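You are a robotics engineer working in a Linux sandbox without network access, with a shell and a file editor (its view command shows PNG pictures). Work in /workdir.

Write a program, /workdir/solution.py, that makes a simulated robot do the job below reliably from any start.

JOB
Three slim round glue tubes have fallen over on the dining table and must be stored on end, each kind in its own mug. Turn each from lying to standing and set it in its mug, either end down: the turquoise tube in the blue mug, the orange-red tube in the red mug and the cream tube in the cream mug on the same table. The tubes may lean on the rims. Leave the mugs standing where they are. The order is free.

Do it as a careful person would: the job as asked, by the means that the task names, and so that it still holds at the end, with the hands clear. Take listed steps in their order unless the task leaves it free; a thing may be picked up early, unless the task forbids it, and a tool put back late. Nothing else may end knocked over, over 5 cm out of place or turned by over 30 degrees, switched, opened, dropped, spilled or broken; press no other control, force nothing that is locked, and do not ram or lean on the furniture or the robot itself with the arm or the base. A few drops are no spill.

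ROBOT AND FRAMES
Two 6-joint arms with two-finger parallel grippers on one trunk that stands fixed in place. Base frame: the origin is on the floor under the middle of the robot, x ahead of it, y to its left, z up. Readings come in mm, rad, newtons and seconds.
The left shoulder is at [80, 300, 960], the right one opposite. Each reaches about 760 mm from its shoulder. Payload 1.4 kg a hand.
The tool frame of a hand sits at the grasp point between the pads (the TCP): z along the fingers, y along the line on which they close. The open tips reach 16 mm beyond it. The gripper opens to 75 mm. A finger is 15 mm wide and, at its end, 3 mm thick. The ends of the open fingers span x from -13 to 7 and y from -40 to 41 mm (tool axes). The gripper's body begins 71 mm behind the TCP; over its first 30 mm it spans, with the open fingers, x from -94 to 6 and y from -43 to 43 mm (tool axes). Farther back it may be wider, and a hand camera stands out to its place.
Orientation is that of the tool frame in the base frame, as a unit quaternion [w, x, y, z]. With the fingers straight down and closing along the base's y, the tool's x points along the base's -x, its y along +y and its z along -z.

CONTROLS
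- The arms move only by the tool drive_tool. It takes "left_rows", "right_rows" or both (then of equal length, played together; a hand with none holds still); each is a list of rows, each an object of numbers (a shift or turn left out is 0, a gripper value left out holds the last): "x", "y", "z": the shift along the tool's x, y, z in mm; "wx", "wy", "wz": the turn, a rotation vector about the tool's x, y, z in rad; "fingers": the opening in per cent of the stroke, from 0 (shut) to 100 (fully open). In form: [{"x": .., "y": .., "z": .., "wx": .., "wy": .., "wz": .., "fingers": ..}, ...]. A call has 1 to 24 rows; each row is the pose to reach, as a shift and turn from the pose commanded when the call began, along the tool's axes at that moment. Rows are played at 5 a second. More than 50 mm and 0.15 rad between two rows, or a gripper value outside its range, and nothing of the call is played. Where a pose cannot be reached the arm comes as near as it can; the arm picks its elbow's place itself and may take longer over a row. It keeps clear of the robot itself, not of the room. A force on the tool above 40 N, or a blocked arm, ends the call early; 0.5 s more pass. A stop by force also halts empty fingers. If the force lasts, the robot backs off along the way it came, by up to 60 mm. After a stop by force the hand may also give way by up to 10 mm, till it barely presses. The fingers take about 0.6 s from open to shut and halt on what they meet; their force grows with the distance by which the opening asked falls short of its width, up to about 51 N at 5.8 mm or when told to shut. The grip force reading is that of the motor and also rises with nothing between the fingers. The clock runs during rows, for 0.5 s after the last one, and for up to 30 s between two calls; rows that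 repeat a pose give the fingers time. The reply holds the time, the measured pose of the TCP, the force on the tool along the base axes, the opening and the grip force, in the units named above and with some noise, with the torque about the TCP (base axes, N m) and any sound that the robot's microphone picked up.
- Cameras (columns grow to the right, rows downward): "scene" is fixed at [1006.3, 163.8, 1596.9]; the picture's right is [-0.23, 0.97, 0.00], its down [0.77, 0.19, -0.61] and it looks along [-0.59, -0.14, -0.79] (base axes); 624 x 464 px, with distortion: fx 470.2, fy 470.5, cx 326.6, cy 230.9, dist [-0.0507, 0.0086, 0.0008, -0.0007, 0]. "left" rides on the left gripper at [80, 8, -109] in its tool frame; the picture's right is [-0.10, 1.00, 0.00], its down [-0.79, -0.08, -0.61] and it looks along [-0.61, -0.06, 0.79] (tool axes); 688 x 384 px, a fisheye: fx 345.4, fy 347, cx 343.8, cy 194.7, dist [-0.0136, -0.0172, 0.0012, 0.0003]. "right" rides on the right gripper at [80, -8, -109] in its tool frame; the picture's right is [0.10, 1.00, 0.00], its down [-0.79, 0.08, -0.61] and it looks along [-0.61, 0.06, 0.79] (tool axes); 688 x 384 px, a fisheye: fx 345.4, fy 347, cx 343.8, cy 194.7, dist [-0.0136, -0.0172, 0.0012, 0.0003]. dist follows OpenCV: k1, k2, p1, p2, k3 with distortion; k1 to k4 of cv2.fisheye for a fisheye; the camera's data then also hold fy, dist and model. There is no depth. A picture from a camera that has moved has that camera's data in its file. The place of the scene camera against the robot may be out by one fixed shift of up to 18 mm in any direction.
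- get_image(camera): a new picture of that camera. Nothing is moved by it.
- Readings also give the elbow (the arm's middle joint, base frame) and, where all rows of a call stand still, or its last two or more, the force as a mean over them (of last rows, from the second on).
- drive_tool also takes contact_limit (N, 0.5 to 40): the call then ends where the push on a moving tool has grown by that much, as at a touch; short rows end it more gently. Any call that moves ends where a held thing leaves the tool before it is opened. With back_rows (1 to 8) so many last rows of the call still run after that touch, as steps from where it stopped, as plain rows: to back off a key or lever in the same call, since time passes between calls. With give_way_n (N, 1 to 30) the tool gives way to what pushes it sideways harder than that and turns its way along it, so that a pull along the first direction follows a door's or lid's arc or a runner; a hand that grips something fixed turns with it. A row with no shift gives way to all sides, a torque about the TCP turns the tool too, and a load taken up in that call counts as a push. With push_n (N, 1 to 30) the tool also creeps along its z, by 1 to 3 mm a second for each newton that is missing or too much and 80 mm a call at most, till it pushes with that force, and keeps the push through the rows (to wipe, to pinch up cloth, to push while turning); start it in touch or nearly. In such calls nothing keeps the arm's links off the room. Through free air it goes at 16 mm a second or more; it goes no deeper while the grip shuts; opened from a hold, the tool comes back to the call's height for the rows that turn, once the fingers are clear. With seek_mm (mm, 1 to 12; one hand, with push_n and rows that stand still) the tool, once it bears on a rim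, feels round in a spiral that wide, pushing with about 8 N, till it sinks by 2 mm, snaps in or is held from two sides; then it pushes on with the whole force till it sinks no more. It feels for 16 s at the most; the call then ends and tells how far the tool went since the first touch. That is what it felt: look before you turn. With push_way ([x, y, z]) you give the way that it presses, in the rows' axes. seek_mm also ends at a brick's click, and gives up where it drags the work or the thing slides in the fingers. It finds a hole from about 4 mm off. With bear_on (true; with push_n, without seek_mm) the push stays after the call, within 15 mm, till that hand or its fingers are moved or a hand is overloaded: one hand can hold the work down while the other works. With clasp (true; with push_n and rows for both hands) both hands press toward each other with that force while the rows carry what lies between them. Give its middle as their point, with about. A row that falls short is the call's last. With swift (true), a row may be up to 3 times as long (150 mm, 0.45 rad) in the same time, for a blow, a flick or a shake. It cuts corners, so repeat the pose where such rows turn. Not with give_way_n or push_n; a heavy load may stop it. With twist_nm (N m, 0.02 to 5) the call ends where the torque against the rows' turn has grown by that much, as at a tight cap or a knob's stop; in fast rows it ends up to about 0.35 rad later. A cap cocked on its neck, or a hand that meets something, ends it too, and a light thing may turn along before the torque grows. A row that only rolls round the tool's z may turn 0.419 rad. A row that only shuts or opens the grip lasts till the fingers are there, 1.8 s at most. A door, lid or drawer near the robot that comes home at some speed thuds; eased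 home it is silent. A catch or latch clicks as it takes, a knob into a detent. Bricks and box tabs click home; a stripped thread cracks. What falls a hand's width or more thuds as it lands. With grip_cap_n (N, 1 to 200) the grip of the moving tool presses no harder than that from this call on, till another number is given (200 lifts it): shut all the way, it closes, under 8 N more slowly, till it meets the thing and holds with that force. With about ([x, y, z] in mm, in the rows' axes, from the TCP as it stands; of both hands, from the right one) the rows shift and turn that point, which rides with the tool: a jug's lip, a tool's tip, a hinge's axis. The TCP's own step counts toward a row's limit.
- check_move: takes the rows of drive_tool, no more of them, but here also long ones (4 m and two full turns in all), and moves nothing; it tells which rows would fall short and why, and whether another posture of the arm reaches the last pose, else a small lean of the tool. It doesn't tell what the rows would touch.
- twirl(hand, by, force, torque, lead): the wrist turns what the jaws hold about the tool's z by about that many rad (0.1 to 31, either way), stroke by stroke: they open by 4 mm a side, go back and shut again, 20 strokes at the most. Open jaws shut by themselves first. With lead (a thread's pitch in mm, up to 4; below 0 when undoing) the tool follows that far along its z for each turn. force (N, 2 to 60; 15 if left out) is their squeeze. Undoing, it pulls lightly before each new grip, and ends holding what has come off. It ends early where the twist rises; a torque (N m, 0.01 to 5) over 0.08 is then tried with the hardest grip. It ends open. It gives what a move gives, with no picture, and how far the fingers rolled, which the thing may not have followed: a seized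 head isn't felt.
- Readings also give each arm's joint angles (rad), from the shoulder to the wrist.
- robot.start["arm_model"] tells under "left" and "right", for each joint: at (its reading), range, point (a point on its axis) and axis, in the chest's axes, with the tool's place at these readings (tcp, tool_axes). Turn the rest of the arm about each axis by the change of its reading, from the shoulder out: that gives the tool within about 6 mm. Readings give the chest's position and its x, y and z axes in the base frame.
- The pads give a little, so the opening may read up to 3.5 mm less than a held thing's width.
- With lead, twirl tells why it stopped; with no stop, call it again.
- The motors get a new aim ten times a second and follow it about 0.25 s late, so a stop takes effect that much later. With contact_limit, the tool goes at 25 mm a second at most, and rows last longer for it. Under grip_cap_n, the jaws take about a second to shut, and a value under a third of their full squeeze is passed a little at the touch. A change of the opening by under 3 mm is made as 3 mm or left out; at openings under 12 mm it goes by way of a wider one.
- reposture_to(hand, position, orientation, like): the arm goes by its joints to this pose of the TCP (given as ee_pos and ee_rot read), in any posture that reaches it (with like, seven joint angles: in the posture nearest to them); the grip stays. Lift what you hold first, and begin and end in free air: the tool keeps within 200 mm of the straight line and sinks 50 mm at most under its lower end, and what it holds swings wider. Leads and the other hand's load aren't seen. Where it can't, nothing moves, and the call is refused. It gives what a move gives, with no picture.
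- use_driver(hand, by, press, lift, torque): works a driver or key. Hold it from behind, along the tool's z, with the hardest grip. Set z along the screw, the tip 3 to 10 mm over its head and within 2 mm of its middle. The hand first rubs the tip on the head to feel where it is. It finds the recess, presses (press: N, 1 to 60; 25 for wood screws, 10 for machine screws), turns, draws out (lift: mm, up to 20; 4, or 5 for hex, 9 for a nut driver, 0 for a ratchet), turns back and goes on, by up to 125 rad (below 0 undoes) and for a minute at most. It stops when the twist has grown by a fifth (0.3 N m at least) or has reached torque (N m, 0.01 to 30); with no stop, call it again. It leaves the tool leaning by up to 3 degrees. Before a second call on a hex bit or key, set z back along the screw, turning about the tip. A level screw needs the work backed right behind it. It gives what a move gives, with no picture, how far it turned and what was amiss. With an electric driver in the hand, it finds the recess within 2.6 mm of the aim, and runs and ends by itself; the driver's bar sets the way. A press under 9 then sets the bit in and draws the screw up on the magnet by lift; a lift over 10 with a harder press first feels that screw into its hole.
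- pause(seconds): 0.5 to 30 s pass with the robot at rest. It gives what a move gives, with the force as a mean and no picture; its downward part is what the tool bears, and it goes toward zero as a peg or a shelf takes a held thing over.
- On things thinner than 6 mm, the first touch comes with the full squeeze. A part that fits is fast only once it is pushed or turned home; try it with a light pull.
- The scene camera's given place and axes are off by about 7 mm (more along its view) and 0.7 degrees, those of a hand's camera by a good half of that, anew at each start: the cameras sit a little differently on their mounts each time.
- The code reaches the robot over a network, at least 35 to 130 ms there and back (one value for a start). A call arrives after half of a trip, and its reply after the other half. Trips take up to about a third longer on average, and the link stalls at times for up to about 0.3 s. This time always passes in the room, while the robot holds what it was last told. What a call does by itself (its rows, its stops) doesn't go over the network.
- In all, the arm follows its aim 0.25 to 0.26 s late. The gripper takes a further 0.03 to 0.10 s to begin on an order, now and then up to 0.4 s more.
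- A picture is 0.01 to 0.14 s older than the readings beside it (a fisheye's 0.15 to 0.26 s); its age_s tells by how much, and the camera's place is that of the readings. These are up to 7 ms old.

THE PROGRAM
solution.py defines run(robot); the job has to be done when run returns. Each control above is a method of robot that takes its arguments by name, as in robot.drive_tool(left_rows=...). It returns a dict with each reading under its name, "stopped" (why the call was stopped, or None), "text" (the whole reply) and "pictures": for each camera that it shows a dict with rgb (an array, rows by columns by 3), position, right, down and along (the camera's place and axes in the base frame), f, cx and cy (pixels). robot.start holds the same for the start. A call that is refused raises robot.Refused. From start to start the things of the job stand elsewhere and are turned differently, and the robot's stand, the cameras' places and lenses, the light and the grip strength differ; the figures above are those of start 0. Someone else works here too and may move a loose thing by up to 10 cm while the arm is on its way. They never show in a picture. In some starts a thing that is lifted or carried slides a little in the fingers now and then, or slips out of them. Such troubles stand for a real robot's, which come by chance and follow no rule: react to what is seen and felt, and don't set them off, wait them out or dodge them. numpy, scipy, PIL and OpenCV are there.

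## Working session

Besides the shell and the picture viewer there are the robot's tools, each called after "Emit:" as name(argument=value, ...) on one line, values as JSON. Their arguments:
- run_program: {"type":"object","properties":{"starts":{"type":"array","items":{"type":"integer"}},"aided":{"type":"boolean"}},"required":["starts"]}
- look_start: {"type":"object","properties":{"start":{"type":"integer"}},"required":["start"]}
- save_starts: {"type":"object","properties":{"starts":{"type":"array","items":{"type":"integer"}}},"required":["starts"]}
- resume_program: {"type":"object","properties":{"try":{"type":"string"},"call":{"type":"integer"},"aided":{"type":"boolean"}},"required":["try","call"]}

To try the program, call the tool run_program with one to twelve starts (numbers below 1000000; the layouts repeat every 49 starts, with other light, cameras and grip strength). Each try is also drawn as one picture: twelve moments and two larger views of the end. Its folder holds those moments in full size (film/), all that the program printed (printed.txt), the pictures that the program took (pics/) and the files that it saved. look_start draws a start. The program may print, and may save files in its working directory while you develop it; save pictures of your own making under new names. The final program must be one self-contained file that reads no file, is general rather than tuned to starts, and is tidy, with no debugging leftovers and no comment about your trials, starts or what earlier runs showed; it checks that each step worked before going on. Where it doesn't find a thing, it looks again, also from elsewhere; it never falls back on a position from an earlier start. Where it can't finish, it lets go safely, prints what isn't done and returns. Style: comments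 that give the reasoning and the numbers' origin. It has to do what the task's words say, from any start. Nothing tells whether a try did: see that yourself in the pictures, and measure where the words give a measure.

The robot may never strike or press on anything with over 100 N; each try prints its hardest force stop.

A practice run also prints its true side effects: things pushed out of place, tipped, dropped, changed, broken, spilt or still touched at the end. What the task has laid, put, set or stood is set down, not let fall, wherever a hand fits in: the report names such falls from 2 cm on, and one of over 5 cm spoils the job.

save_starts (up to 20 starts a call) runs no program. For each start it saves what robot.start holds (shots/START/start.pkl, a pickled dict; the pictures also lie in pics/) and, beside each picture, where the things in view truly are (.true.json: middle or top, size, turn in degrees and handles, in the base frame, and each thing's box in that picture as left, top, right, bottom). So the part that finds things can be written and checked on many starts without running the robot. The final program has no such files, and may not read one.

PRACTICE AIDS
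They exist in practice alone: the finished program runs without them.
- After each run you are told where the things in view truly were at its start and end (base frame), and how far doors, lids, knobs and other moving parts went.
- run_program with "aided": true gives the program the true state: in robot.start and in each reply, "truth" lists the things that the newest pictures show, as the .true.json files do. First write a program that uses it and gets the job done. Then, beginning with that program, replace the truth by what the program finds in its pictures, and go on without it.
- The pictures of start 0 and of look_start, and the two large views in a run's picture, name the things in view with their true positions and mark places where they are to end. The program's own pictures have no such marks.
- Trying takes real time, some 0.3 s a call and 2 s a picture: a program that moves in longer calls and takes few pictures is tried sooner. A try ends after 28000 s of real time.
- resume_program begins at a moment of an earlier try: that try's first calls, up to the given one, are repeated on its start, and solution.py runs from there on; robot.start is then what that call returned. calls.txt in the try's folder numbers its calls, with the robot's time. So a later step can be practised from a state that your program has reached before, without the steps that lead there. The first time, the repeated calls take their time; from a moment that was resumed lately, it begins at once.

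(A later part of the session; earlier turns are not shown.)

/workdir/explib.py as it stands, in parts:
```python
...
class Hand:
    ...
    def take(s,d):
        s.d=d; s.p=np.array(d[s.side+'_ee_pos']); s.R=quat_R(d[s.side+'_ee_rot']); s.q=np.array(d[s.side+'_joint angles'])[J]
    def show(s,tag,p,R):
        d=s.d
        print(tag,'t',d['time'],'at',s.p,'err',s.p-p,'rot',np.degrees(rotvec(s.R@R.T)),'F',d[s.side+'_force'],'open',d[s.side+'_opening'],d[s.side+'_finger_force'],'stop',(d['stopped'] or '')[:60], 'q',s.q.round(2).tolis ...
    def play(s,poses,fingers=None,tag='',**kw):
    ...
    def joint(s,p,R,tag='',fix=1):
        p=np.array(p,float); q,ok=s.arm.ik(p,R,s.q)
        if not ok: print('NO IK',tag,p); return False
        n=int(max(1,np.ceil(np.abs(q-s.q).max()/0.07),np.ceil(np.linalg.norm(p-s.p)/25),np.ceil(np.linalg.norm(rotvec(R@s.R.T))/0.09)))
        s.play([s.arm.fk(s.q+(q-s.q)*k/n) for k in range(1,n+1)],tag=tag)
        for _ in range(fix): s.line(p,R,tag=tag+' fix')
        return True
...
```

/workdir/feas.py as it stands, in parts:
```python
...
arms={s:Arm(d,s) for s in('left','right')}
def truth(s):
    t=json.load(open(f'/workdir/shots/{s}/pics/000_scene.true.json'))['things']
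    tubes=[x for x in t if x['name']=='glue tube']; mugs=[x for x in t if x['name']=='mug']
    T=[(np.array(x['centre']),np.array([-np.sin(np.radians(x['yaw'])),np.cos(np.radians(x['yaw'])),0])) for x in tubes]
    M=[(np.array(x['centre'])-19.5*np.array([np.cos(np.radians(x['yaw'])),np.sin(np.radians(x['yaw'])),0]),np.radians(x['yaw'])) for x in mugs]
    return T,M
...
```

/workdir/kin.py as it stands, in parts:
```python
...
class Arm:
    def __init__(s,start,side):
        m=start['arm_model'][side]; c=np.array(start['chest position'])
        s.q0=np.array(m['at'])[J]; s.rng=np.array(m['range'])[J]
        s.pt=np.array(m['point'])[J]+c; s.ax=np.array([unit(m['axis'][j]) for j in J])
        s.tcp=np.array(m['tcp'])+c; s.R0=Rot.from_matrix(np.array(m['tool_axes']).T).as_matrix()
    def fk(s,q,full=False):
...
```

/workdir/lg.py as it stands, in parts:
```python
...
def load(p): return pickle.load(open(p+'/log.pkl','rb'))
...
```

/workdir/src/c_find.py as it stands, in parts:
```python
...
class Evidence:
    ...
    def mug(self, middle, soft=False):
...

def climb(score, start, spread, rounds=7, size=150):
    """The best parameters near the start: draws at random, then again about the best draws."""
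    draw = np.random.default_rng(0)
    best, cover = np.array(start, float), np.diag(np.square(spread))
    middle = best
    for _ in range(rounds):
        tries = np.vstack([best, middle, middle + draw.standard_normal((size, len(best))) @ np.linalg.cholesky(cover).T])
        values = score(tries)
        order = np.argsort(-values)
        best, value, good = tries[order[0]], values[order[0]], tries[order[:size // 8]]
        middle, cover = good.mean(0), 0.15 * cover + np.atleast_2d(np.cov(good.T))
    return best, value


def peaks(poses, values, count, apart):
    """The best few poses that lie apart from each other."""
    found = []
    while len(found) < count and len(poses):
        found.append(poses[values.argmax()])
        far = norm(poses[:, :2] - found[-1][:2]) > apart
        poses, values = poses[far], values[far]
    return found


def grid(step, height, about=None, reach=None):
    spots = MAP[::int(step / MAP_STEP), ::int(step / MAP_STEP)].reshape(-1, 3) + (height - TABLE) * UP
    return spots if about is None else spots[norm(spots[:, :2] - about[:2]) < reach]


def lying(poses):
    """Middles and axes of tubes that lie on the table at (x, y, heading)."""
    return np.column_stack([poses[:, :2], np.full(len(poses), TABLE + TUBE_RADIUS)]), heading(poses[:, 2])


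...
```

```bash
cd /workdir && df -h . | tail -1 && ls runs/005_start3 runs/005_start3/pics | head -30 && cat > src/a_head.py <<'E'
import copy
import itertools

import cv2
import numpy as np
from scipy.optimize import least_squares
from scipy.spatial import Delaunay
from scipy.spatial.transform import Rotation

MUG_OF = {"turquoise tube": "blue mug", "orange-red tube": "red mug", "cream tube": "cream mug"}

# Sizes of the things, in mm.
TABLE = 760.0
TUBE_LENGTH, TUBE_RADIUS = 150.0, 14.0
MUG_RADIUS, MUG_BORE, MUG_HANDLE = 39.0, 35.0, 78.0
RIM, MUG_FLOOR = TABLE + 94.0, TABLE + 9.0
UP = np.array([0.0, 0.0, 1.0])


class Trouble(Exception):
    """A step did not work; the hands are cleared and the table is looked at afresh."""


def norm(v):
    return np.sqrt(np.einsum("...i,...i", v, v))


def unit(v):
    return v / (norm(v)[..., None] + 1e-12)


def rotate(matrix, v):
    return np.einsum("...ij,...j->...i", matrix, v)


def turn(vector):
    """Rotation matrices of rotation vectors."""
    angle = norm(vector)[..., None, None] + 1e-12
    cross = np.cross(np.eye(3), vector[..., None, :]) / angle
    return np.eye(3) + np.sin(angle) * cross + (1 - np.cos(angle)) * cross @ cross


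def turn_between(a, b):
    """Rotation vector, in base axes, that takes the frame a to the frame b."""
    return Rotation.from_matrix(b @ a.T).as_rotvec()


def heading(angle):
    return np.stack([np.cos(angle), np.sin(angle), np.zeros_like(angle)], -1)


def frame(x, y):
    """Axes with this x, and with their y as near to the given one as can be."""
    z = unit(np.cross(x, y))
    return np.stack(np.broadcast_arrays(x, np.cross(z, x), z), -1)


def climb(score, start, spread, rounds=7, size=150):
    """The best parameters near the start, and their score: draws at random, then about the best draws."""
    draw = np.random.default_rng(0)
    best = middle = np.array(start, float)
    cover = np.diag(np.square(spread))
    for _ in range(rounds):
        steps = draw.standard_normal((size, len(best))) @ np.linalg.cholesky(cover).T
        tries = np.vstack([best, middle, middle + steps])
        values = score(tries)
        order = np.argsort(-values)
        best, value, good = tries[order[0]], values[order[0]], tries[order[:size // 8]]
        cover = 0.15 * cover + 0.85 * (good - middle).T @ (good - middle) / len(good)
        middle = good.mean(0)
    return best, value
E
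python - <<'E'
import re
s=open('/workdir/src/c_find.py').read()
i=s.index('def climb'); j=s.index('def peaks')
open('/workdir/src/c_find.py','w').write(s[:i]+s[j:])
E
cat > src/d_arm.py <<'E'


JOINTS = [0, 1, 3, 4, 5, 6]  # The third of the seven readings belongs to no joint.
OPEN = 75.0
# The shelf that carries the arms.
SHELF = np.array(list(itertools.product((-82.0, 164.0), (-434.0, 434.0), (794.0, 856.0))))
# The hand as balls (x, y, z, radius; tool frame): motor, rail, the camera's rod and the camera.
HAND_BALLS = np.array([[-43, 0, z, 34] for z in (-190, -155, -120)]
                      + [[x, y, -85, 22] for x in (-76, -44, -12) for y in (-28, 28)]
                      + [[x, 0, -121, 12] for x in (10, 32, 54)] + [[86, 0, -119, 24]], float)
# One finger, from its tip to its broad root; y counts from its inner face.
FINGER_BALLS = np.array([[-3, 0, 7, 10], [-6, 2, -10, 12], [-10, 7, -30, 16], [-10, 12, -55, 19],
                         [-42, 10, -52, 17], [-74, 12, -65, 19]], float)


def tube_balls(tube):
    centre, way = tube
    line = centre[..., None, :] + np.linspace(-61, 61, 7)[:, None] * way[..., None, :]
    return np.concatenate([line, np.full_like(line[..., :1], TUBE_RADIUS)], -1)


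def join(*sets):
    """Sets of balls as one, whatever leading axes each has."""
    lead = np.broadcast_shapes(*(s.shape[:-2] for s in sets))
    return np.concatenate([np.broadcast_to(s, lead + s.shape[-2:]) for s in sets], -2)


class Room:
    """What an arm must keep clear of: a floor, the shelf, upright posts (x, y, radius, top) and balls."""

    def __init__(self, floor, posts, balls):
        self.floor, self.posts, self.balls = floor, posts, balls

    def gap(self, balls):
        x, y, z, radius = np.moveaxis(balls.astype(np.float32), -1, 0)
        gap = np.minimum(z - self.floor, np.maximum(x - SHELF[-1, 0], z - SHELF[-1, 2]))
        for px, py, width, top in np.float32(self.posts):
            beside, over = np.sqrt((x - px) ** 2 + (y - py) ** 2) - width, z - top
            gap = np.minimum(gap, np.where((beside > 0) & (over > 0), np.sqrt(beside ** 2 + over ** 2),
                                           np.maximum(beside, over)))
        for bx, by, bz, size in np.float32(self.balls):
            gap = np.minimum(gap, np.sqrt((x - bx) ** 2 + (y - by) ** 2 + (z - bz) ** 2) - size)
        return (gap - radius).min(-1)


class Arm:
    """The geometry of one arm, for any number of postures at once."""

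    def __init__(self, start, side):
        model, chest = start["arm_model"][side], np.array(start["chest position"])
        self.at, self.range, self.hinges, points = (np.array(model[key], float)[JOINTS]
                                                    for key in ("at", "range", "axis", "point"))
        self.hinges, self.points = unit(self.hinges), points + chest
        self.tcp = np.array(model["tcp"]) + chest
        self.tool = Rotation.from_matrix(np.transpose(model["tool_axes"])).as_matrix()
        # The true axes of the tool within those that are read, as the hand's camera finds them.
        self.skew = np.eye(3)
        upper, fore = unit(np.diff(self.points[1:4], axis=0))
        self.range[2, 0] = self.at[2] - np.arccos(upper @ fore) + 0.1  # The elbow, all but straight.

    def posed(self, q):
        """Place and axes of the tool, and a point on and the direction of each joint's axis."""
        spin, shift, points, hinges = np.eye(3), np.zeros(3), [], []
        for i, (point, hinge) in enumerate(zip(self.points, self.hinges)):
            own = turn((q[..., i] - self.at[i])[..., None] * hinge)
            shift, spin = shift + rotate(spin, point - own @ point), spin @ own
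            points.append(spin @ point + shift)
            hinges.append(spin @ hinge)
        return spin @ self.tcp + shift, spin @ self.tool @ self.skew, np.stack(points, -2), np.stack(hinges, -2)

    def ease(self, q):
        """How far the joints are from their limits, as about the mm by which the tool could still go."""
        return (np.minimum(q - self.range[:, 0], self.range[:, 1] - q) * [150, 150, 60, 150, 150, 150]).min(-1)

    def solve(self, place, axes):
        """Postures for these poses of the tool, and their ease; it is negative for one out of reach."""
        q = np.tile(self.at, np.broadcast_shapes(place.shape[:-1], axes.shape[:-2]) + (1,))
        lever = 200.0  # mm that a rad counts for.
        for _ in range(20):
            at, own, points, hinges = self.posed(q)
            error = np.concatenate([place - at, lever / 2 * np.cross(own, axes, axis=-2).sum(-1)], -1)
            rates = np.concatenate([np.cross(hinges, at[..., None, :] - points), lever * hinges], -1)
            step = np.linalg.solve(rates @ rates.swapaxes(-1, -2) + 100 * np.eye(6), rates @ error[..., None])[..., 0]
            step /= np.maximum(np.abs(step).max(-1, keepdims=True) / 0.5, 1)
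            q = np.clip(q + step, self.range[:, 0], self.range[:, 1])
        miss = norm(place - at) + lever * norm(norm(axes - own))
        return q, np.where(miss < 2, self.ease(q), -miss)

    def balls(self, q, opening, load=None):
        """The arm, its hand and the tube in it (centre and direction in the tool frame) as balls."""
        place, axes, points, _ = self.posed(q)
        finger = FINGER_BALLS + [0, opening / 2, 0, 0]
        local = join(HAND_BALLS, finger, finger * [1, -1, 1, 1], tube_balls(load) if load else np.zeros((0, 4)))
        centres = place[..., None, :] + local[..., :3] @ axes.swapaxes(-1, -2)
        hand = np.concatenate([centres, np.broadcast_to(local[..., 3:], centres[..., :1].shape)], -1)
        limbs = [points[..., i, :] + share * (points[..., i + 1, :] - points[..., i, :])
                 for i in (1, 2) for share in (0.2, 0.4, 0.6, 0.8, 1.0)] + [points[..., 4, :]]
        limbs = np.stack(limbs, -2)
        return join(hand, np.concatenate([limbs, np.full_like(limbs[..., :1], 45.0)], -1))


ROW_MM, ROW_RAD = 25.0, 0.09  # An easy pace, well within what a row may have.
TRAVEL_GAP = 30.0  # On a long way the soft arm strays by up to 12 mm, and its readings err too.


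class Hand(Arm):
    """An arm as it stands, and its moves.

    The soft arm rests some way off its command. So each call's rows are steps from the
    measured pose: the sag is then much the same at both ends and drops out.
    """

    def __init__(self, robot, side):
        super().__init__(robot.start, side)
        self.robot, self.side, self.load = robot, side, None
        self.read(robot.start)

    def read(self, reply):
        self.q = np.array(reply[self.side + "_joint angles"])[JOINTS]
        self.opening, self.squeeze = reply[self.side + "_opening"], reply[self.side + "_finger_force"]

    @property
    def pose(self):
        return self.posed(self.q)[:2]

    def body(self):
        return self.balls(self.q, self.opening, self.load)

    def holds(self):
        """A held tube reads its own width, less the pads' give, and takes the squeeze."""
        return abs(self.opening - 2 * TUBE_RADIUS + 1) < 5 and self.squeeze > 5

    def drive(self, rows, **options):
        try:
            reply = self.robot.drive_tool(**{self.side + "_rows": rows}, **options)
        except self.robot.Refused as refusal:
            raise Trouble(f"a move of the {self.side} hand was refused: {refusal}")
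        self.read(reply)
        if self.load and not self.holds():
            self.load = None
            raise Trouble(f"the tube has left the {self.side} hand")
        if reply["stopped"]:
            raise Trouble(f"the {self.side} hand was stopped: {reply['stopped']}")

    def follow(self, places, axes):
        """Moves the tool through close-set poses, the first of which is about where it is."""
        spins = Rotation.from_matrix(axes)
        steps = np.maximum(norm(np.diff(places, axis=0)) / ROW_MM, (spins[1:] * spins[:-1].inv()).magnitude() / ROW_RAD)
        way = np.concatenate([[0], np.cumsum(steps)])
        chosen = np.searchsorted(way, np.linspace(0, way[-1], int(way[-1]) + 2)[1:] - 1e-9)
        for part in np.array_split(chosen, len(chosen) // 14 + 1):
            place, own = self.pose
            read = own @ self.skew.T
            rows = [np.concatenate([(places[i] - place) @ read, turn_between(own, axes[i]) @ read]) for i in part]
            self.drive([dict(zip(("x", "y", "z", "wx", "wy", "wz"), row.tolist())) for row in rows])

    def slide(self, place, axes=None):
        """Moves the tool in a straight line, and tells by how much it fell short."""
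        start, own = self.pose
        share = np.linspace(0, 1, 100)[:, None]
        spin = np.zeros(3) if axes is None else turn_between(own, axes)
        self.follow(start + share * (place - start), turn(share * spin) @ own)
        return place - self.pose[0]

    def settle(self, place, axes=None):
        """Slides to a pose in free air, and makes up what friction has held back."""
        for _ in range(3):
            if norm(self.slide(place, axes)) < 2.5:
                break

    def travel(self, goal, room):
        """Goes to a posture by the joints, on a way that bows out as far as the room asks."""
        def ways(bows, count=21):
            share = np.linspace(0, 1, count)[:, None]
            return self.q + share * (goal - self.q) + np.sin(np.pi * share) * bows[..., None, :]

        def score(bows):
            q = ways(bows)
            tight = np.maximum(wanted - room.gap(self.balls(q, self.opening, self.load)), 0)
            return -(tight ** 2 + np.maximum(8 - self.ease(q), 0) ** 2).mean(-1) - 10 * (bows ** 2).sum(-1)

        bow = np.zeros(6)
        gaps = room.gap(self.balls(ways(bow), self.opening, self.load))
        # Near an end that is itself tight, no more room can be asked than it has.
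        length = norm(goal - self.q) * np.linspace(0, 300, len(gaps))
        wanted = np.minimum(np.minimum(gaps[0] + length / 2, gaps[-1] + length[::-1] / 2), TRAVEL_GAP)
        if (gaps < wanted - 3).any():
            bow, _ = climb(score, bow, [0.2] * 6, 10, 80)
            if (room.gap(self.balls(ways(bow), self.opening, self.load)) < np.minimum(wanted - 5, 10)).any():
                raise Trouble(f"the {self.side} hand has no clear way")
        self.follow(*self.posed(ways(bow, 300))[:2])
        if norm(self.posed(goal)[0] - self.pose[0]) > 30:
            raise Trouble(f"the {self.side} hand did not get where it was sent")

    def touch_down(self, place, beyond):
        """Lowers the tool to about this place till it is borne up; the soft arm then presses with 2 or 3 N."""
        self.settle(place + 10 * UP)
        self.slide(place)
        while self.pose[0][2] > place[2] - beyond:
            if self.slide(np.append(place[:2], self.pose[0][2] - 5))[2] < -3:
                return True
        return False

    def fingers(self, share, **options):
        self.drive([{"fingers": share}] * 6, **options)
E
cat > src/e_plan.py <<'E'


# A grip is the tube as the tool sees it: its centre, and its direction from the end that is to
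# be on top. The long part lies on the camera's side, so that it hangs straight down once
# the wrist has pitched up. A hand that leans back as it grips still points down a little then.
LEAN_BACK = np.radians(np.arange(-10, 31, 5))
# 85 mm of the tube go into the mug; gripped 30 mm from its top, the fingers stay 25 mm over the rim.
INSET = 30.0
APPROACH = 60.0  # From this height over its grip the hand's camera takes the last look at a tube.
HOVER = RIM + 30.0 - MUG_FLOOR  # How far over its seat the tube waits: its foot 30 mm over the rim.
AMPLE, ENOUGH = 20.0, 7.0  # Room to spare in mm, to things and to the joints' limits.


def grip(lean, inset):
    way = np.stack([np.cos(lean), np.zeros_like(lean), np.sin(lean)], -1)
    # With the fingertips on the table, the tube's axis lies 3 mm beyond the TCP.
    return (TUBE_LENGTH / 2 - inset)[..., None] * way + 3 * np.cross(way, [0, 1, 0]), way


def holding(load, tube, side):
    """Pose of the tool that has its load just so, and closes along side."""
    axes = frame(tube[1], side) @ frame(load[1], np.array([0.0, 1.0, 0.0])).swapaxes(-1, -2)
    return tube[0] - rotate(axes, load[0]), axes


def at_table(load, poses):
    """Pose of the tool at a tube that lies at (x, y, heading)."""
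    tube = lying(poses)
    return holding(load, tube, np.cross(tube[1], UP))


def at_mug(load, middle, bearing, lean):
    """Poses of the tool with the tube seated in the mug and hovering over it.

    The hand points along bearing. The foot may lean away from it, which saves reach; it then
    enters at the middle of the rim and drifts off by half the lean, to keep clear of both walls.
    """
    out = heading(bearing)
    way = np.sin(lean)[..., None] * out - np.cos(lean)[..., None] * UP
    drift = np.tan(lean)[..., None] * out * (RIM - MUG_FLOOR) / 2
    seat = MUG_FLOOR + TUBE_RADIUS * np.sin(lean)[..., None]
    foot = np.append(middle[:2], 0) + seat * UP
    place, axes = holding(load, (foot - TUBE_LENGTH / 2 * way, way), np.cross(UP, out))
    return place + drift, place + HOVER * UP, axes


def over(hand, q):
    """The posture raised at the shoulder, which is always in reach, till the hand is well over the rims."""
    place, _, points, hinges = hand.posed(q)
    rate = np.cross(hinges[..., 1, :], place - points[..., 1, :])[..., 2]
    return q + ((RIM + 60 - place[..., 2]) / rate)[..., None] * np.eye(6)[1]


def rate_table(hand, load, poses, room):
    """Room to spare for taking up or laying down a tube there."""
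    place, axes = at_table(load, poses)
    (low, low_ease), (high, high_ease) = (hand.solve(place + rise * UP, axes) for rise in (0, APPROACH))
    top = over(hand, high)
    gaps = [room.gap(hand.balls(q, OPEN)) for q in (low, high, top)]
    return np.minimum(np.min([low_ease, high_ease, hand.ease(top)] + gaps, 0), AMPLE)


def plan_seat(hand, load, middle, room, stay=0.0):
    """Room to spare, bearing and lean of the best way to stand the load in a mug."""
    offset, lean = (a.ravel() for a in np.meshgrid(np.radians(np.arange(-60, 61, 10)), np.radians([0, 5, 10, 15])))
    bearing = np.arctan2(*(middle[:2] - hand.points[0, :2])[::-1]) + offset
    seated, hovering, axes = at_mug([part[..., None, :] for part in load], middle, bearing, lean)
    (low, low_ease), (high, high_ease) = (hand.solve(place, axes) for place in (seated, hovering))
    gaps = [room.gap(hand.balls(q, OPEN)) for q in (low, (low + high) / 2, high)]
    # A leaning tube leaves less play in the mug.
    play = (MUG_BORE - TUBE_RADIUS / np.cos(lean) - np.tan(lean) * (RIM - MUG_FLOOR) / 2) * 1.2
    spare = np.minimum(np.min([low_ease, high_ease] + gaps, 0), np.minimum(play, AMPLE))
    best = (spare - 2 * np.abs(offset) - 10 * lean - stay * norm(high - hand.q)).argmax(-1)
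    return np.take_along_axis(spare, best[..., None], -1)[..., 0], bearing[best], lean[best]


def plan_grip(hand, poses, middle, room):
    """For a tube at each of these poses: room to spare all through its job, its heading and the lean back."""
    loads = grip(LEAN_BACK, np.array(INSET))
    seat = plan_seat(hand, loads, middle, room)[0]
    ways = poses[:, None, None] + np.array([0, np.pi])[:, None, None] * [0, 0, 1]
    table = rate_table(hand, loads, ways, room)
    spare = np.minimum(table, seat).reshape(len(poses), -1)
    liking = 0.1 * (table + seat) - 2 * np.abs(LEAN_BACK - np.radians(15))
    best = (spare + liking.reshape(spare.shape)).argmax(1)
    end, lean = np.unravel_index(best, table.shape[1:])
    return spare[np.arange(len(poses)), best], poses[:, 2] + np.pi * end, LEAN_BACK[lean]


def plan_shift(hands, pose, middle, room, bare):
    """How to lay a tube where it can be gripped for its mug: room to spare, hand, grip, from and to.

    Bare holds points that are known to be on the table; so is then all between them.
    """
    spots = grid(24, TABLE)[:, :2]
    spots = spots[(Delaunay(bare).find_simplex(spots) >= 0) & (norm(spots - pose[:2]) < 250)]
    angles = [np.full(len(spots), pose[2])] + [np.arctan2(*(spots - h.points[0, :2]).T[::-1]) for h in hands]
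    goals = np.vstack([np.column_stack([spots, angle]) for angle in angles])
    goals = goals[room.gap(tube_balls(lying(goals))) > AMPLE]
    if not len(goals):
        return None
    later = np.max([plan_grip(hand, goals, middle, room)[0] for hand in hands], 0)
    order = np.argsort(0.02 * norm(goals[:, :2] - pose[:2]) - later)[:20]
    goals, later = np.vstack([goals[order], goals[order] + [0, 0, np.pi]]), np.tile(later[order], 2)
    lean, inset = (a.ravel() for a in np.meshgrid(np.radians([-20, -10, 0, 10]), [75.0, 55.0, 95.0, 35.0, 115.0]))
    loads, plans = grip(lean, inset), []
    for hand in hands:
        there = np.minimum(rate_table(hand, loads, goals[:, None], room), later[:, None])
        for start in (pose, pose + [0, 0, np.pi]):
            spare = np.minimum(there, rate_table(hand, loads, start, room))
            liking = (spare - 0.02 * norm(goals[:, None, :2] - pose[:2]) - 0.05 * np.abs(inset - 75)
                      - 3 * np.abs(lean) + np.cos(goals[:, 2:] - start[2]))
            i, k = np.unravel_index(liking.argmax(), liking.shape)
            plans.append((liking[i, k], spare[i, k], hand, (loads[0][k], loads[1][k]), start, goals[i]))
    return max(plans, key=lambda plan: plan[0])[1:]
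E
python - <<'E'
s=open('/workdir/src/c_find.py').read()
s=s.replace('''    return np.column_stack([poses[:, :2], np.full(len(poses), TABLE + TUBE_RADIUS)]), heading(poses[:, 2])''','''    return poses * [1, 1, 0] + (TABLE + TUBE_RADIUS) * UP, heading(poses[..., 2])''')
open('/workdir/src/c_find.py','w').write(s)
E
cat > t_plan.py <<'E'
for f in ('a_head','b_cam','c_find','d_arm','e_plan'): exec(open(f'src/{f}.py').read())
import pickle,time,sys
from feas import truth
np.set_printoptions(precision=1,suppress=True,linewidth=200)
class Rb: pass
def posts(T,M,stored,skip):
    P=[]
    for k,(m,a) in enumerate(M):
        P.append([*m[:2],39,RIM]); P+=[[*(m+r*heading(np.array(a)))[:2],12,846] for r in (50,66)]
        if k in stored: P.append([*m[:2],55,920])
    for k,t in enumerate(T):
        if k not in stored and k!=skip: P+=[[*b[:2],15,788] for b in tube_balls(t)]
    return P
for s in range(49):
    r=Rb(); r.start=pickle.load(open(f'shots/{s}/start.pkl','rb')); H=[Hand(r,x) for x in('left','right')]; T,M=truth(s)
    stored=set(); out=[]; t0=time.time()
    order=sorted(range(3),key=lambda k:-min(norm(M[k][0][:2]-h.points[0,:2]) for h in H))
    for k in order:
        room=Room(TABLE-20,posts(T,M,stored,k),[]); pose=np.r_[T[k][0][:2],np.arctan2(T[k][1][1],T[k][1][0])]
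        res=[(*[x[0] for x in plan_grip(h,pose[None],M[k][0],room)],h) for h in H]
        sp,hd,lean,h=max(res,key=lambda x:x[0])
        _,b,l=plan_seat(h,grip(np.array(lean),np.array(INSET)),M[k][0],room)
        o=f"{'TRC'[k]} {h.side[0]} {sp:4.0f} a{np.degrees(lean):3.0f} l{np.degrees(l):3.0f}"
        if sp<12:
            bare=np.vstack([tube_balls(t)[:,:2] for t in T]+[m[0][None,:2] for m in M])
            p=plan_shift(H,pose,M[k][0],room,bare); o+=f" SHIFT {p[0]:.0f} {p[1].side[0]} {p[2][0]} {p[3]}->{p[4]}"
        out.append(o); stored.add(k)
    print(s,' | '.join(out),f'{time.time()-t0:.1f}')
E
python t_plan.py
```

```text
/dev/vda        252G  1.8G   80G   3% /
runs/005_start3:
calls.txt
film
film.png
log.pkl
pics
printed.txt
solution.py

runs/005_start3/pics:
000_left.json
000_left.png
000_right.json
000_right.png
000_scene.json
000_scene.png
006_scene.json
006_scene.png
007_right.json
007_right.png
008_left.json
008_left.png
011_right.json
011_right.png
015_right.json
015_right.png
017_right.json
017_right.png
027_right.json
027_right.pngTraceback (most recent call last):
  File "/workdir/t_plan.py", line 26, in <module>
    p=plan_shift(H,pose,M[k][0],room,bare); o+=f" SHIFT {p[0]:.0f} {p[1].side[0]} {p[2][0]} {p[3]}->{p[4]}"
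                                                         ~^^^
TypeError: 'NoneType' object is not subscriptable
```

```bash
cd /workdir && sed -i 's/bare=np.vstack(\[tube_balls(t)\[:,:2\] for t in T\]+/bare=np.vstack([tube_balls(t)[:,:2] for t in T]+[T[2][0][None,:2]+[-60,-50]]+/' t_plan.py && sed -i 's/spots = grid(24, TABLE)/spots = grid(20, TABLE)/' src/e_plan.py && python t_plan.py
```

```text
Traceback (most recent call last):
  File "/workdir/t_plan.py", line 26, in <module>
    p=plan_shift(H,pose,M[k][0],room,bare); o+=f" SHIFT {p[0]:.0f} {p[1].side[0]} {p[2][0]} {p[3]}->{p[4]}"
                                                         ~^^^
TypeError: 'NoneType' object is not subscriptable
```

```bash
cd /workdir && python - <<'E'
s=open('src/d_arm.py').read()
s=s.replace('''a floor, the shelf, upright posts (x, y, radius, top) and balls."""

    def __init__(self, floor, posts, balls):
        self.floor, self.posts, self.balls = floor, posts, balls

    def gap(self, balls):''','''the shelf, upright posts (x, y, radius, top) and balls."""

    def __init__(self, posts, balls=()):
        self.posts, self.balls = posts, balls

    def gap(self, balls, floor=0.0):''').replace('z - self.floor','z - floor')
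s=s.replace('room.gap(self.balls(q, self.opening, self.load))','gaps(q)').replace('''        gaps = room.gap(self.balls(ways(bow), self.opening, self.load))
''','''        direct = gaps(ways(bow))
''').replace('len(gaps))','len(direct))').replace('gaps[0] + length / 2, gaps[-1]','direct[0] + length / 2, direct[-1]').replace('(gaps < wanted','(direct < wanted').replace('room.gap(self.balls(ways(bow), self.opening, self.load))','gaps(ways(bow))')
s=s.replace('''        def score(bows):''','''        def gaps(q):
            return room.gap(self.balls(q, self.opening, self.load), RIM)

        def score(bows):''')
open('src/d_arm.py','w').write(s)
s=open('src/e_plan.py').read()
s=s.replace('room.gap(hand.balls(q, OPEN)) for q in (low, (low + high) / 2, high)','room.gap(hand.balls(q, OPEN), TABLE) for q in (low, (low + high) / 2, high)')
open('src/e_plan.py','w').write(s)
E
sed -i 's/Room(TABLE-20,posts(T,M,stored,k),\[\])/Room(posts(T,M,stored,k))/' t_plan.py; python t_plan.py
```

```text
0 C r -202 a-10 l  0 SHIFT 20 r [0.5 0.  3. ] [ 525.  -150.     3.1]->[ 530.  -150.     2.4] | T r   20 a 10 l  0 | R l   20 a 10 l  0 3.1
1 C r    9 a -5 l  0 SHIFT 20 r [0. 0. 3.] [ 475.  -150.     3.1]->[ 470.  -150.     2.3] | T r   20 a 15 l  0 | R l   20 a  5 l  0 2.3
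2 C r   -0 a-10 l  0 SHIFT 16 r [0. 0. 3.] [ 525.  -250.     3.1]->[ 530.  -250.     2.3] | T r   20 a 15 l  0 | R r   20 a 10 l  0 2.3
3 C r   16 a  0 l  0 | T r   20 a 15 l  0 | R l   20 a 15 l  0 0.8
4 C r   20 a  5 l  0 | T l   20 a 10 l  0 | R l   20 a 15 l  0 0.8
5 C r   19 a  0 l  0 | T r   20 a 15 l  0 | R l   20 a 10 l  0 0.8
6 C r   16 a  0 l  0 | T r   20 a 15 l  0 | R r   20 a  5 l  0 0.8
7 C r    9 a -5 l  0 SHIFT 20 r [0. 0. 3.] [ 475.  -150.     3.1]->[ 470.  -150.     2.3] | T r   20 a 15 l  0 | R l   20 a 15 l  0 2.5
8 C r   19 a  0 l  0 | T r   20 a 15 l  0 | R l   20 a 10 l  0 0.8
9 C r   -0 a-10 l  0 SHIFT 20 r [0.5 0.  3. ] [ 525.  -200.     3.1]->[ 530.  -190.     2.3] | T r   20 a 10 l  0 | R l   20 a  5 l  0 3.0
10 C r   19 a  0 l  0 | T r   20 a 15 l  0 | R l   20 a 10 l  0 0.8
11 C r    9 a -5 l  0 SHIFT 20 r [0. 0. 3.] [ 475.  -150.     3.1]->[ 470.  -150.     2.3] | T r   20 a 15 l  0 | R l   20 a 15 l  0 2.8
12 C r   19 a  0 l  0 | T r   20 a 15 l  0 | R l   20 a 10 l  0 0.8
13 C r    9 a -5 l  0 SHIFT 20 r [0. 0. 3.] [ 475.  -150.     3.1]->[ 470.  -150.     2.3] | T r   20 a 15 l  0 | R l   20 a 15 l  0 2.5
14 C r   -0 a-10 l  0 SHIFT 16 r [0. 0. 3.] [ 525.  -250.     3.1]->[ 530.  -250.     2.3] | T r   20 a 15 l  0 | R r   20 a 10 l  0 2.6
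15 C r   20 a 10 l  0 | T r   20 a 15 l  0 | R l   20 a 15 l  0 0.8
16 C r   16 a  0 l  0 | T r   20 a 15 l  0 | R l   20 a 15 l  0 0.8
17 C r   20 a 10 l  0 | T r   20 a 15 l  0 | R r   20 a 15 l  0 0.8
18 C r   20 a  5 l  0 | T l   20 a 10 l  0 | R l   20 a  5 l  0 0.8
19 C r   16 a  0 l  0 | T r   20 a 15 l  0 | R l   20 a 15 l  0 0.8
20 C r   -0 a-10 l  0 SHIFT 20 r [0.5 0.  3. ] [ 525.  -250.     3.1]->[ 490.  -270.     2.2] | T r   20 a 15 l  0 | R r   20 a 10 l  0 3.3
21 C r   -4 a-10 l  0 SHIFT 20 r [0.5 0.  3. ] [ 525.  -200.     3.1]->[ 530.  -190.     2.3] | T r   20 a 10 l  0 | R l   20 a  5 l  0 2.6
22 C r   19 a  0 l  0 | T r   20 a 15 l  0 | R l   20 a  5 l  0 0.8
23 C r   -0 a-10 l  0 SHIFT 20 r [0.5 0.  3. ] [ 525.  -250.     3.1]->[ 490.  -270.     2.2] | T r   20 a 15 l  0 | R r   20 a 10 l  0 2.5
24 C r   -0 a-10 l  0 SHIFT 20 r [0.5 0.  3. ] [ 525.  -250.     3.1]->[ 490.  -270.     2.2] | T r   20 a 15 l  0 | R r   20 a 10 l  0 2.1
25 C r   20 a  5 l  0 | T r   20 a 15 l  0 | R l   20 a 15 l  0 0.7
26 C r   20 a  5 l  0 | T l   20 a 10 l  0 | R l   20 a 10 l  0 0.7
27 C r   -6 a-10 l  0 SHIFT 20 r [0.5 0.  3. ] [ 525.  -200.     3.1]->[ 530.  -190.     2.3] | T r   20 a 10 l  0 | R l   20 a  5 l  0 2.4
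28 C r   -0 a-10 l  0 SHIFT 20 r [0.5 0.  3. ] [ 525.  -250.     3.1]->[ 490.  -270.     2.2] | T r   20 a 15 l  0 | R r   20 a 10 l  0 2.2
29 C r   -9 a-10 l  0 SHIFT 20 r [0.5 0.  3. ] [ 525.  -200.     3.1]->[ 530.  -190.     2.3] | T r   20 a 10 l  0 | R l   20 a  5 l  0 2.2
30 C r   16 a  0 l  0 | T r   20 a 15 l  0 | R l   20 a 15 l  0 0.7
31 C r   20 a 10 l  0 | T r   20 a 15 l  0 | R l   20 a 15 l  0 0.7
32 C r   16 a  0 l  0 | T r   20 a 15 l  0 | R l   20 a 15 l  0 0.7
33 R l   14 a  0 l  0 | T l   19 a  0 l  0 | C r   20 a 15 l  0 0.7
34 C r -202 a-10 l  0 SHIFT 20 r [0.5 0.  3. ] [ 525.  -150.     3.1]->[ 530.  -170.     2.4] | T r   19 a  0 l  0 | R l   20 a 10 l  0 2.2
35 C r   16 a  0 l  0 | T r   20 a 15 l  0 | R r   15 a  0 l  0 0.7
36 C r   20 a  5 l  0 | T l   20 a 10 l  0 | R r   20 a 15 l  0 0.7
37 C r   -4 a-10 l  0 SHIFT 20 r [0.5 0.  3. ] [ 525.  -200.     3.1]->[ 530.  -190.     2.3] | T r   20 a 10 l  0 | R l   20 a  5 l  0 2.8
38 C r   19 a  0 l  0 | T r   20 a 15 l  0 | R l   20 a 10 l  0 0.8
39 C r   -3 a-10 l  0 SHIFT 20 r [0.5 0.  3. ] [ 525.  -200.     3.1]->[ 530.  -190.     2.3] | T r   20 a 10 l  0 | R l   20 a  5 l  0 2.2
40 C r   18 a  0 l  0 | T r   20 a 15 l  0 | R l   20 a 15 l  0 0.7
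41 C r   20 a 10 l  0 | T r   20 a 15 l  0 | R l   20 a 15 l  0 0.7
42 C r   19 a  0 l  0 | T r   20 a 15 l  0 | R l   20 a 10 l  0 0.7
43 C r   16 a  0 l  0 | T r   20 a 15 l  0 | R l   20 a 15 l  0 0.7
44 C r   20 a  5 l  0 | T r   20 a 15 l  0 | R l   20 a 10 l  0 0.7
45 C r   20 a 10 l  0 | T r   20 a 15 l  0 | R l   20 a 10 l  0 0.7
46 C r    9 a  5 l  0 SHIFT 20 r [-40.   0.   3.] [ 425.  -250.     3.1]->[ 430.  -270.     3.1] | T r   20 a 15 l  0 | R l   20 a 15 l  0 2.3
47 C r   -1 a  0 l  0 SHIFT 20 r [1.  0.  2.8] [ 475.  -200.     3.1]->[ 470.  -190.     2.3] | T r   20 a 15 l  0 | R l   20 a 15 l  0 2.4
48 C r   20 a  5 l  0 | T l   20 a 10 l  0 | R l   20 a 15 l  0 0.9
```

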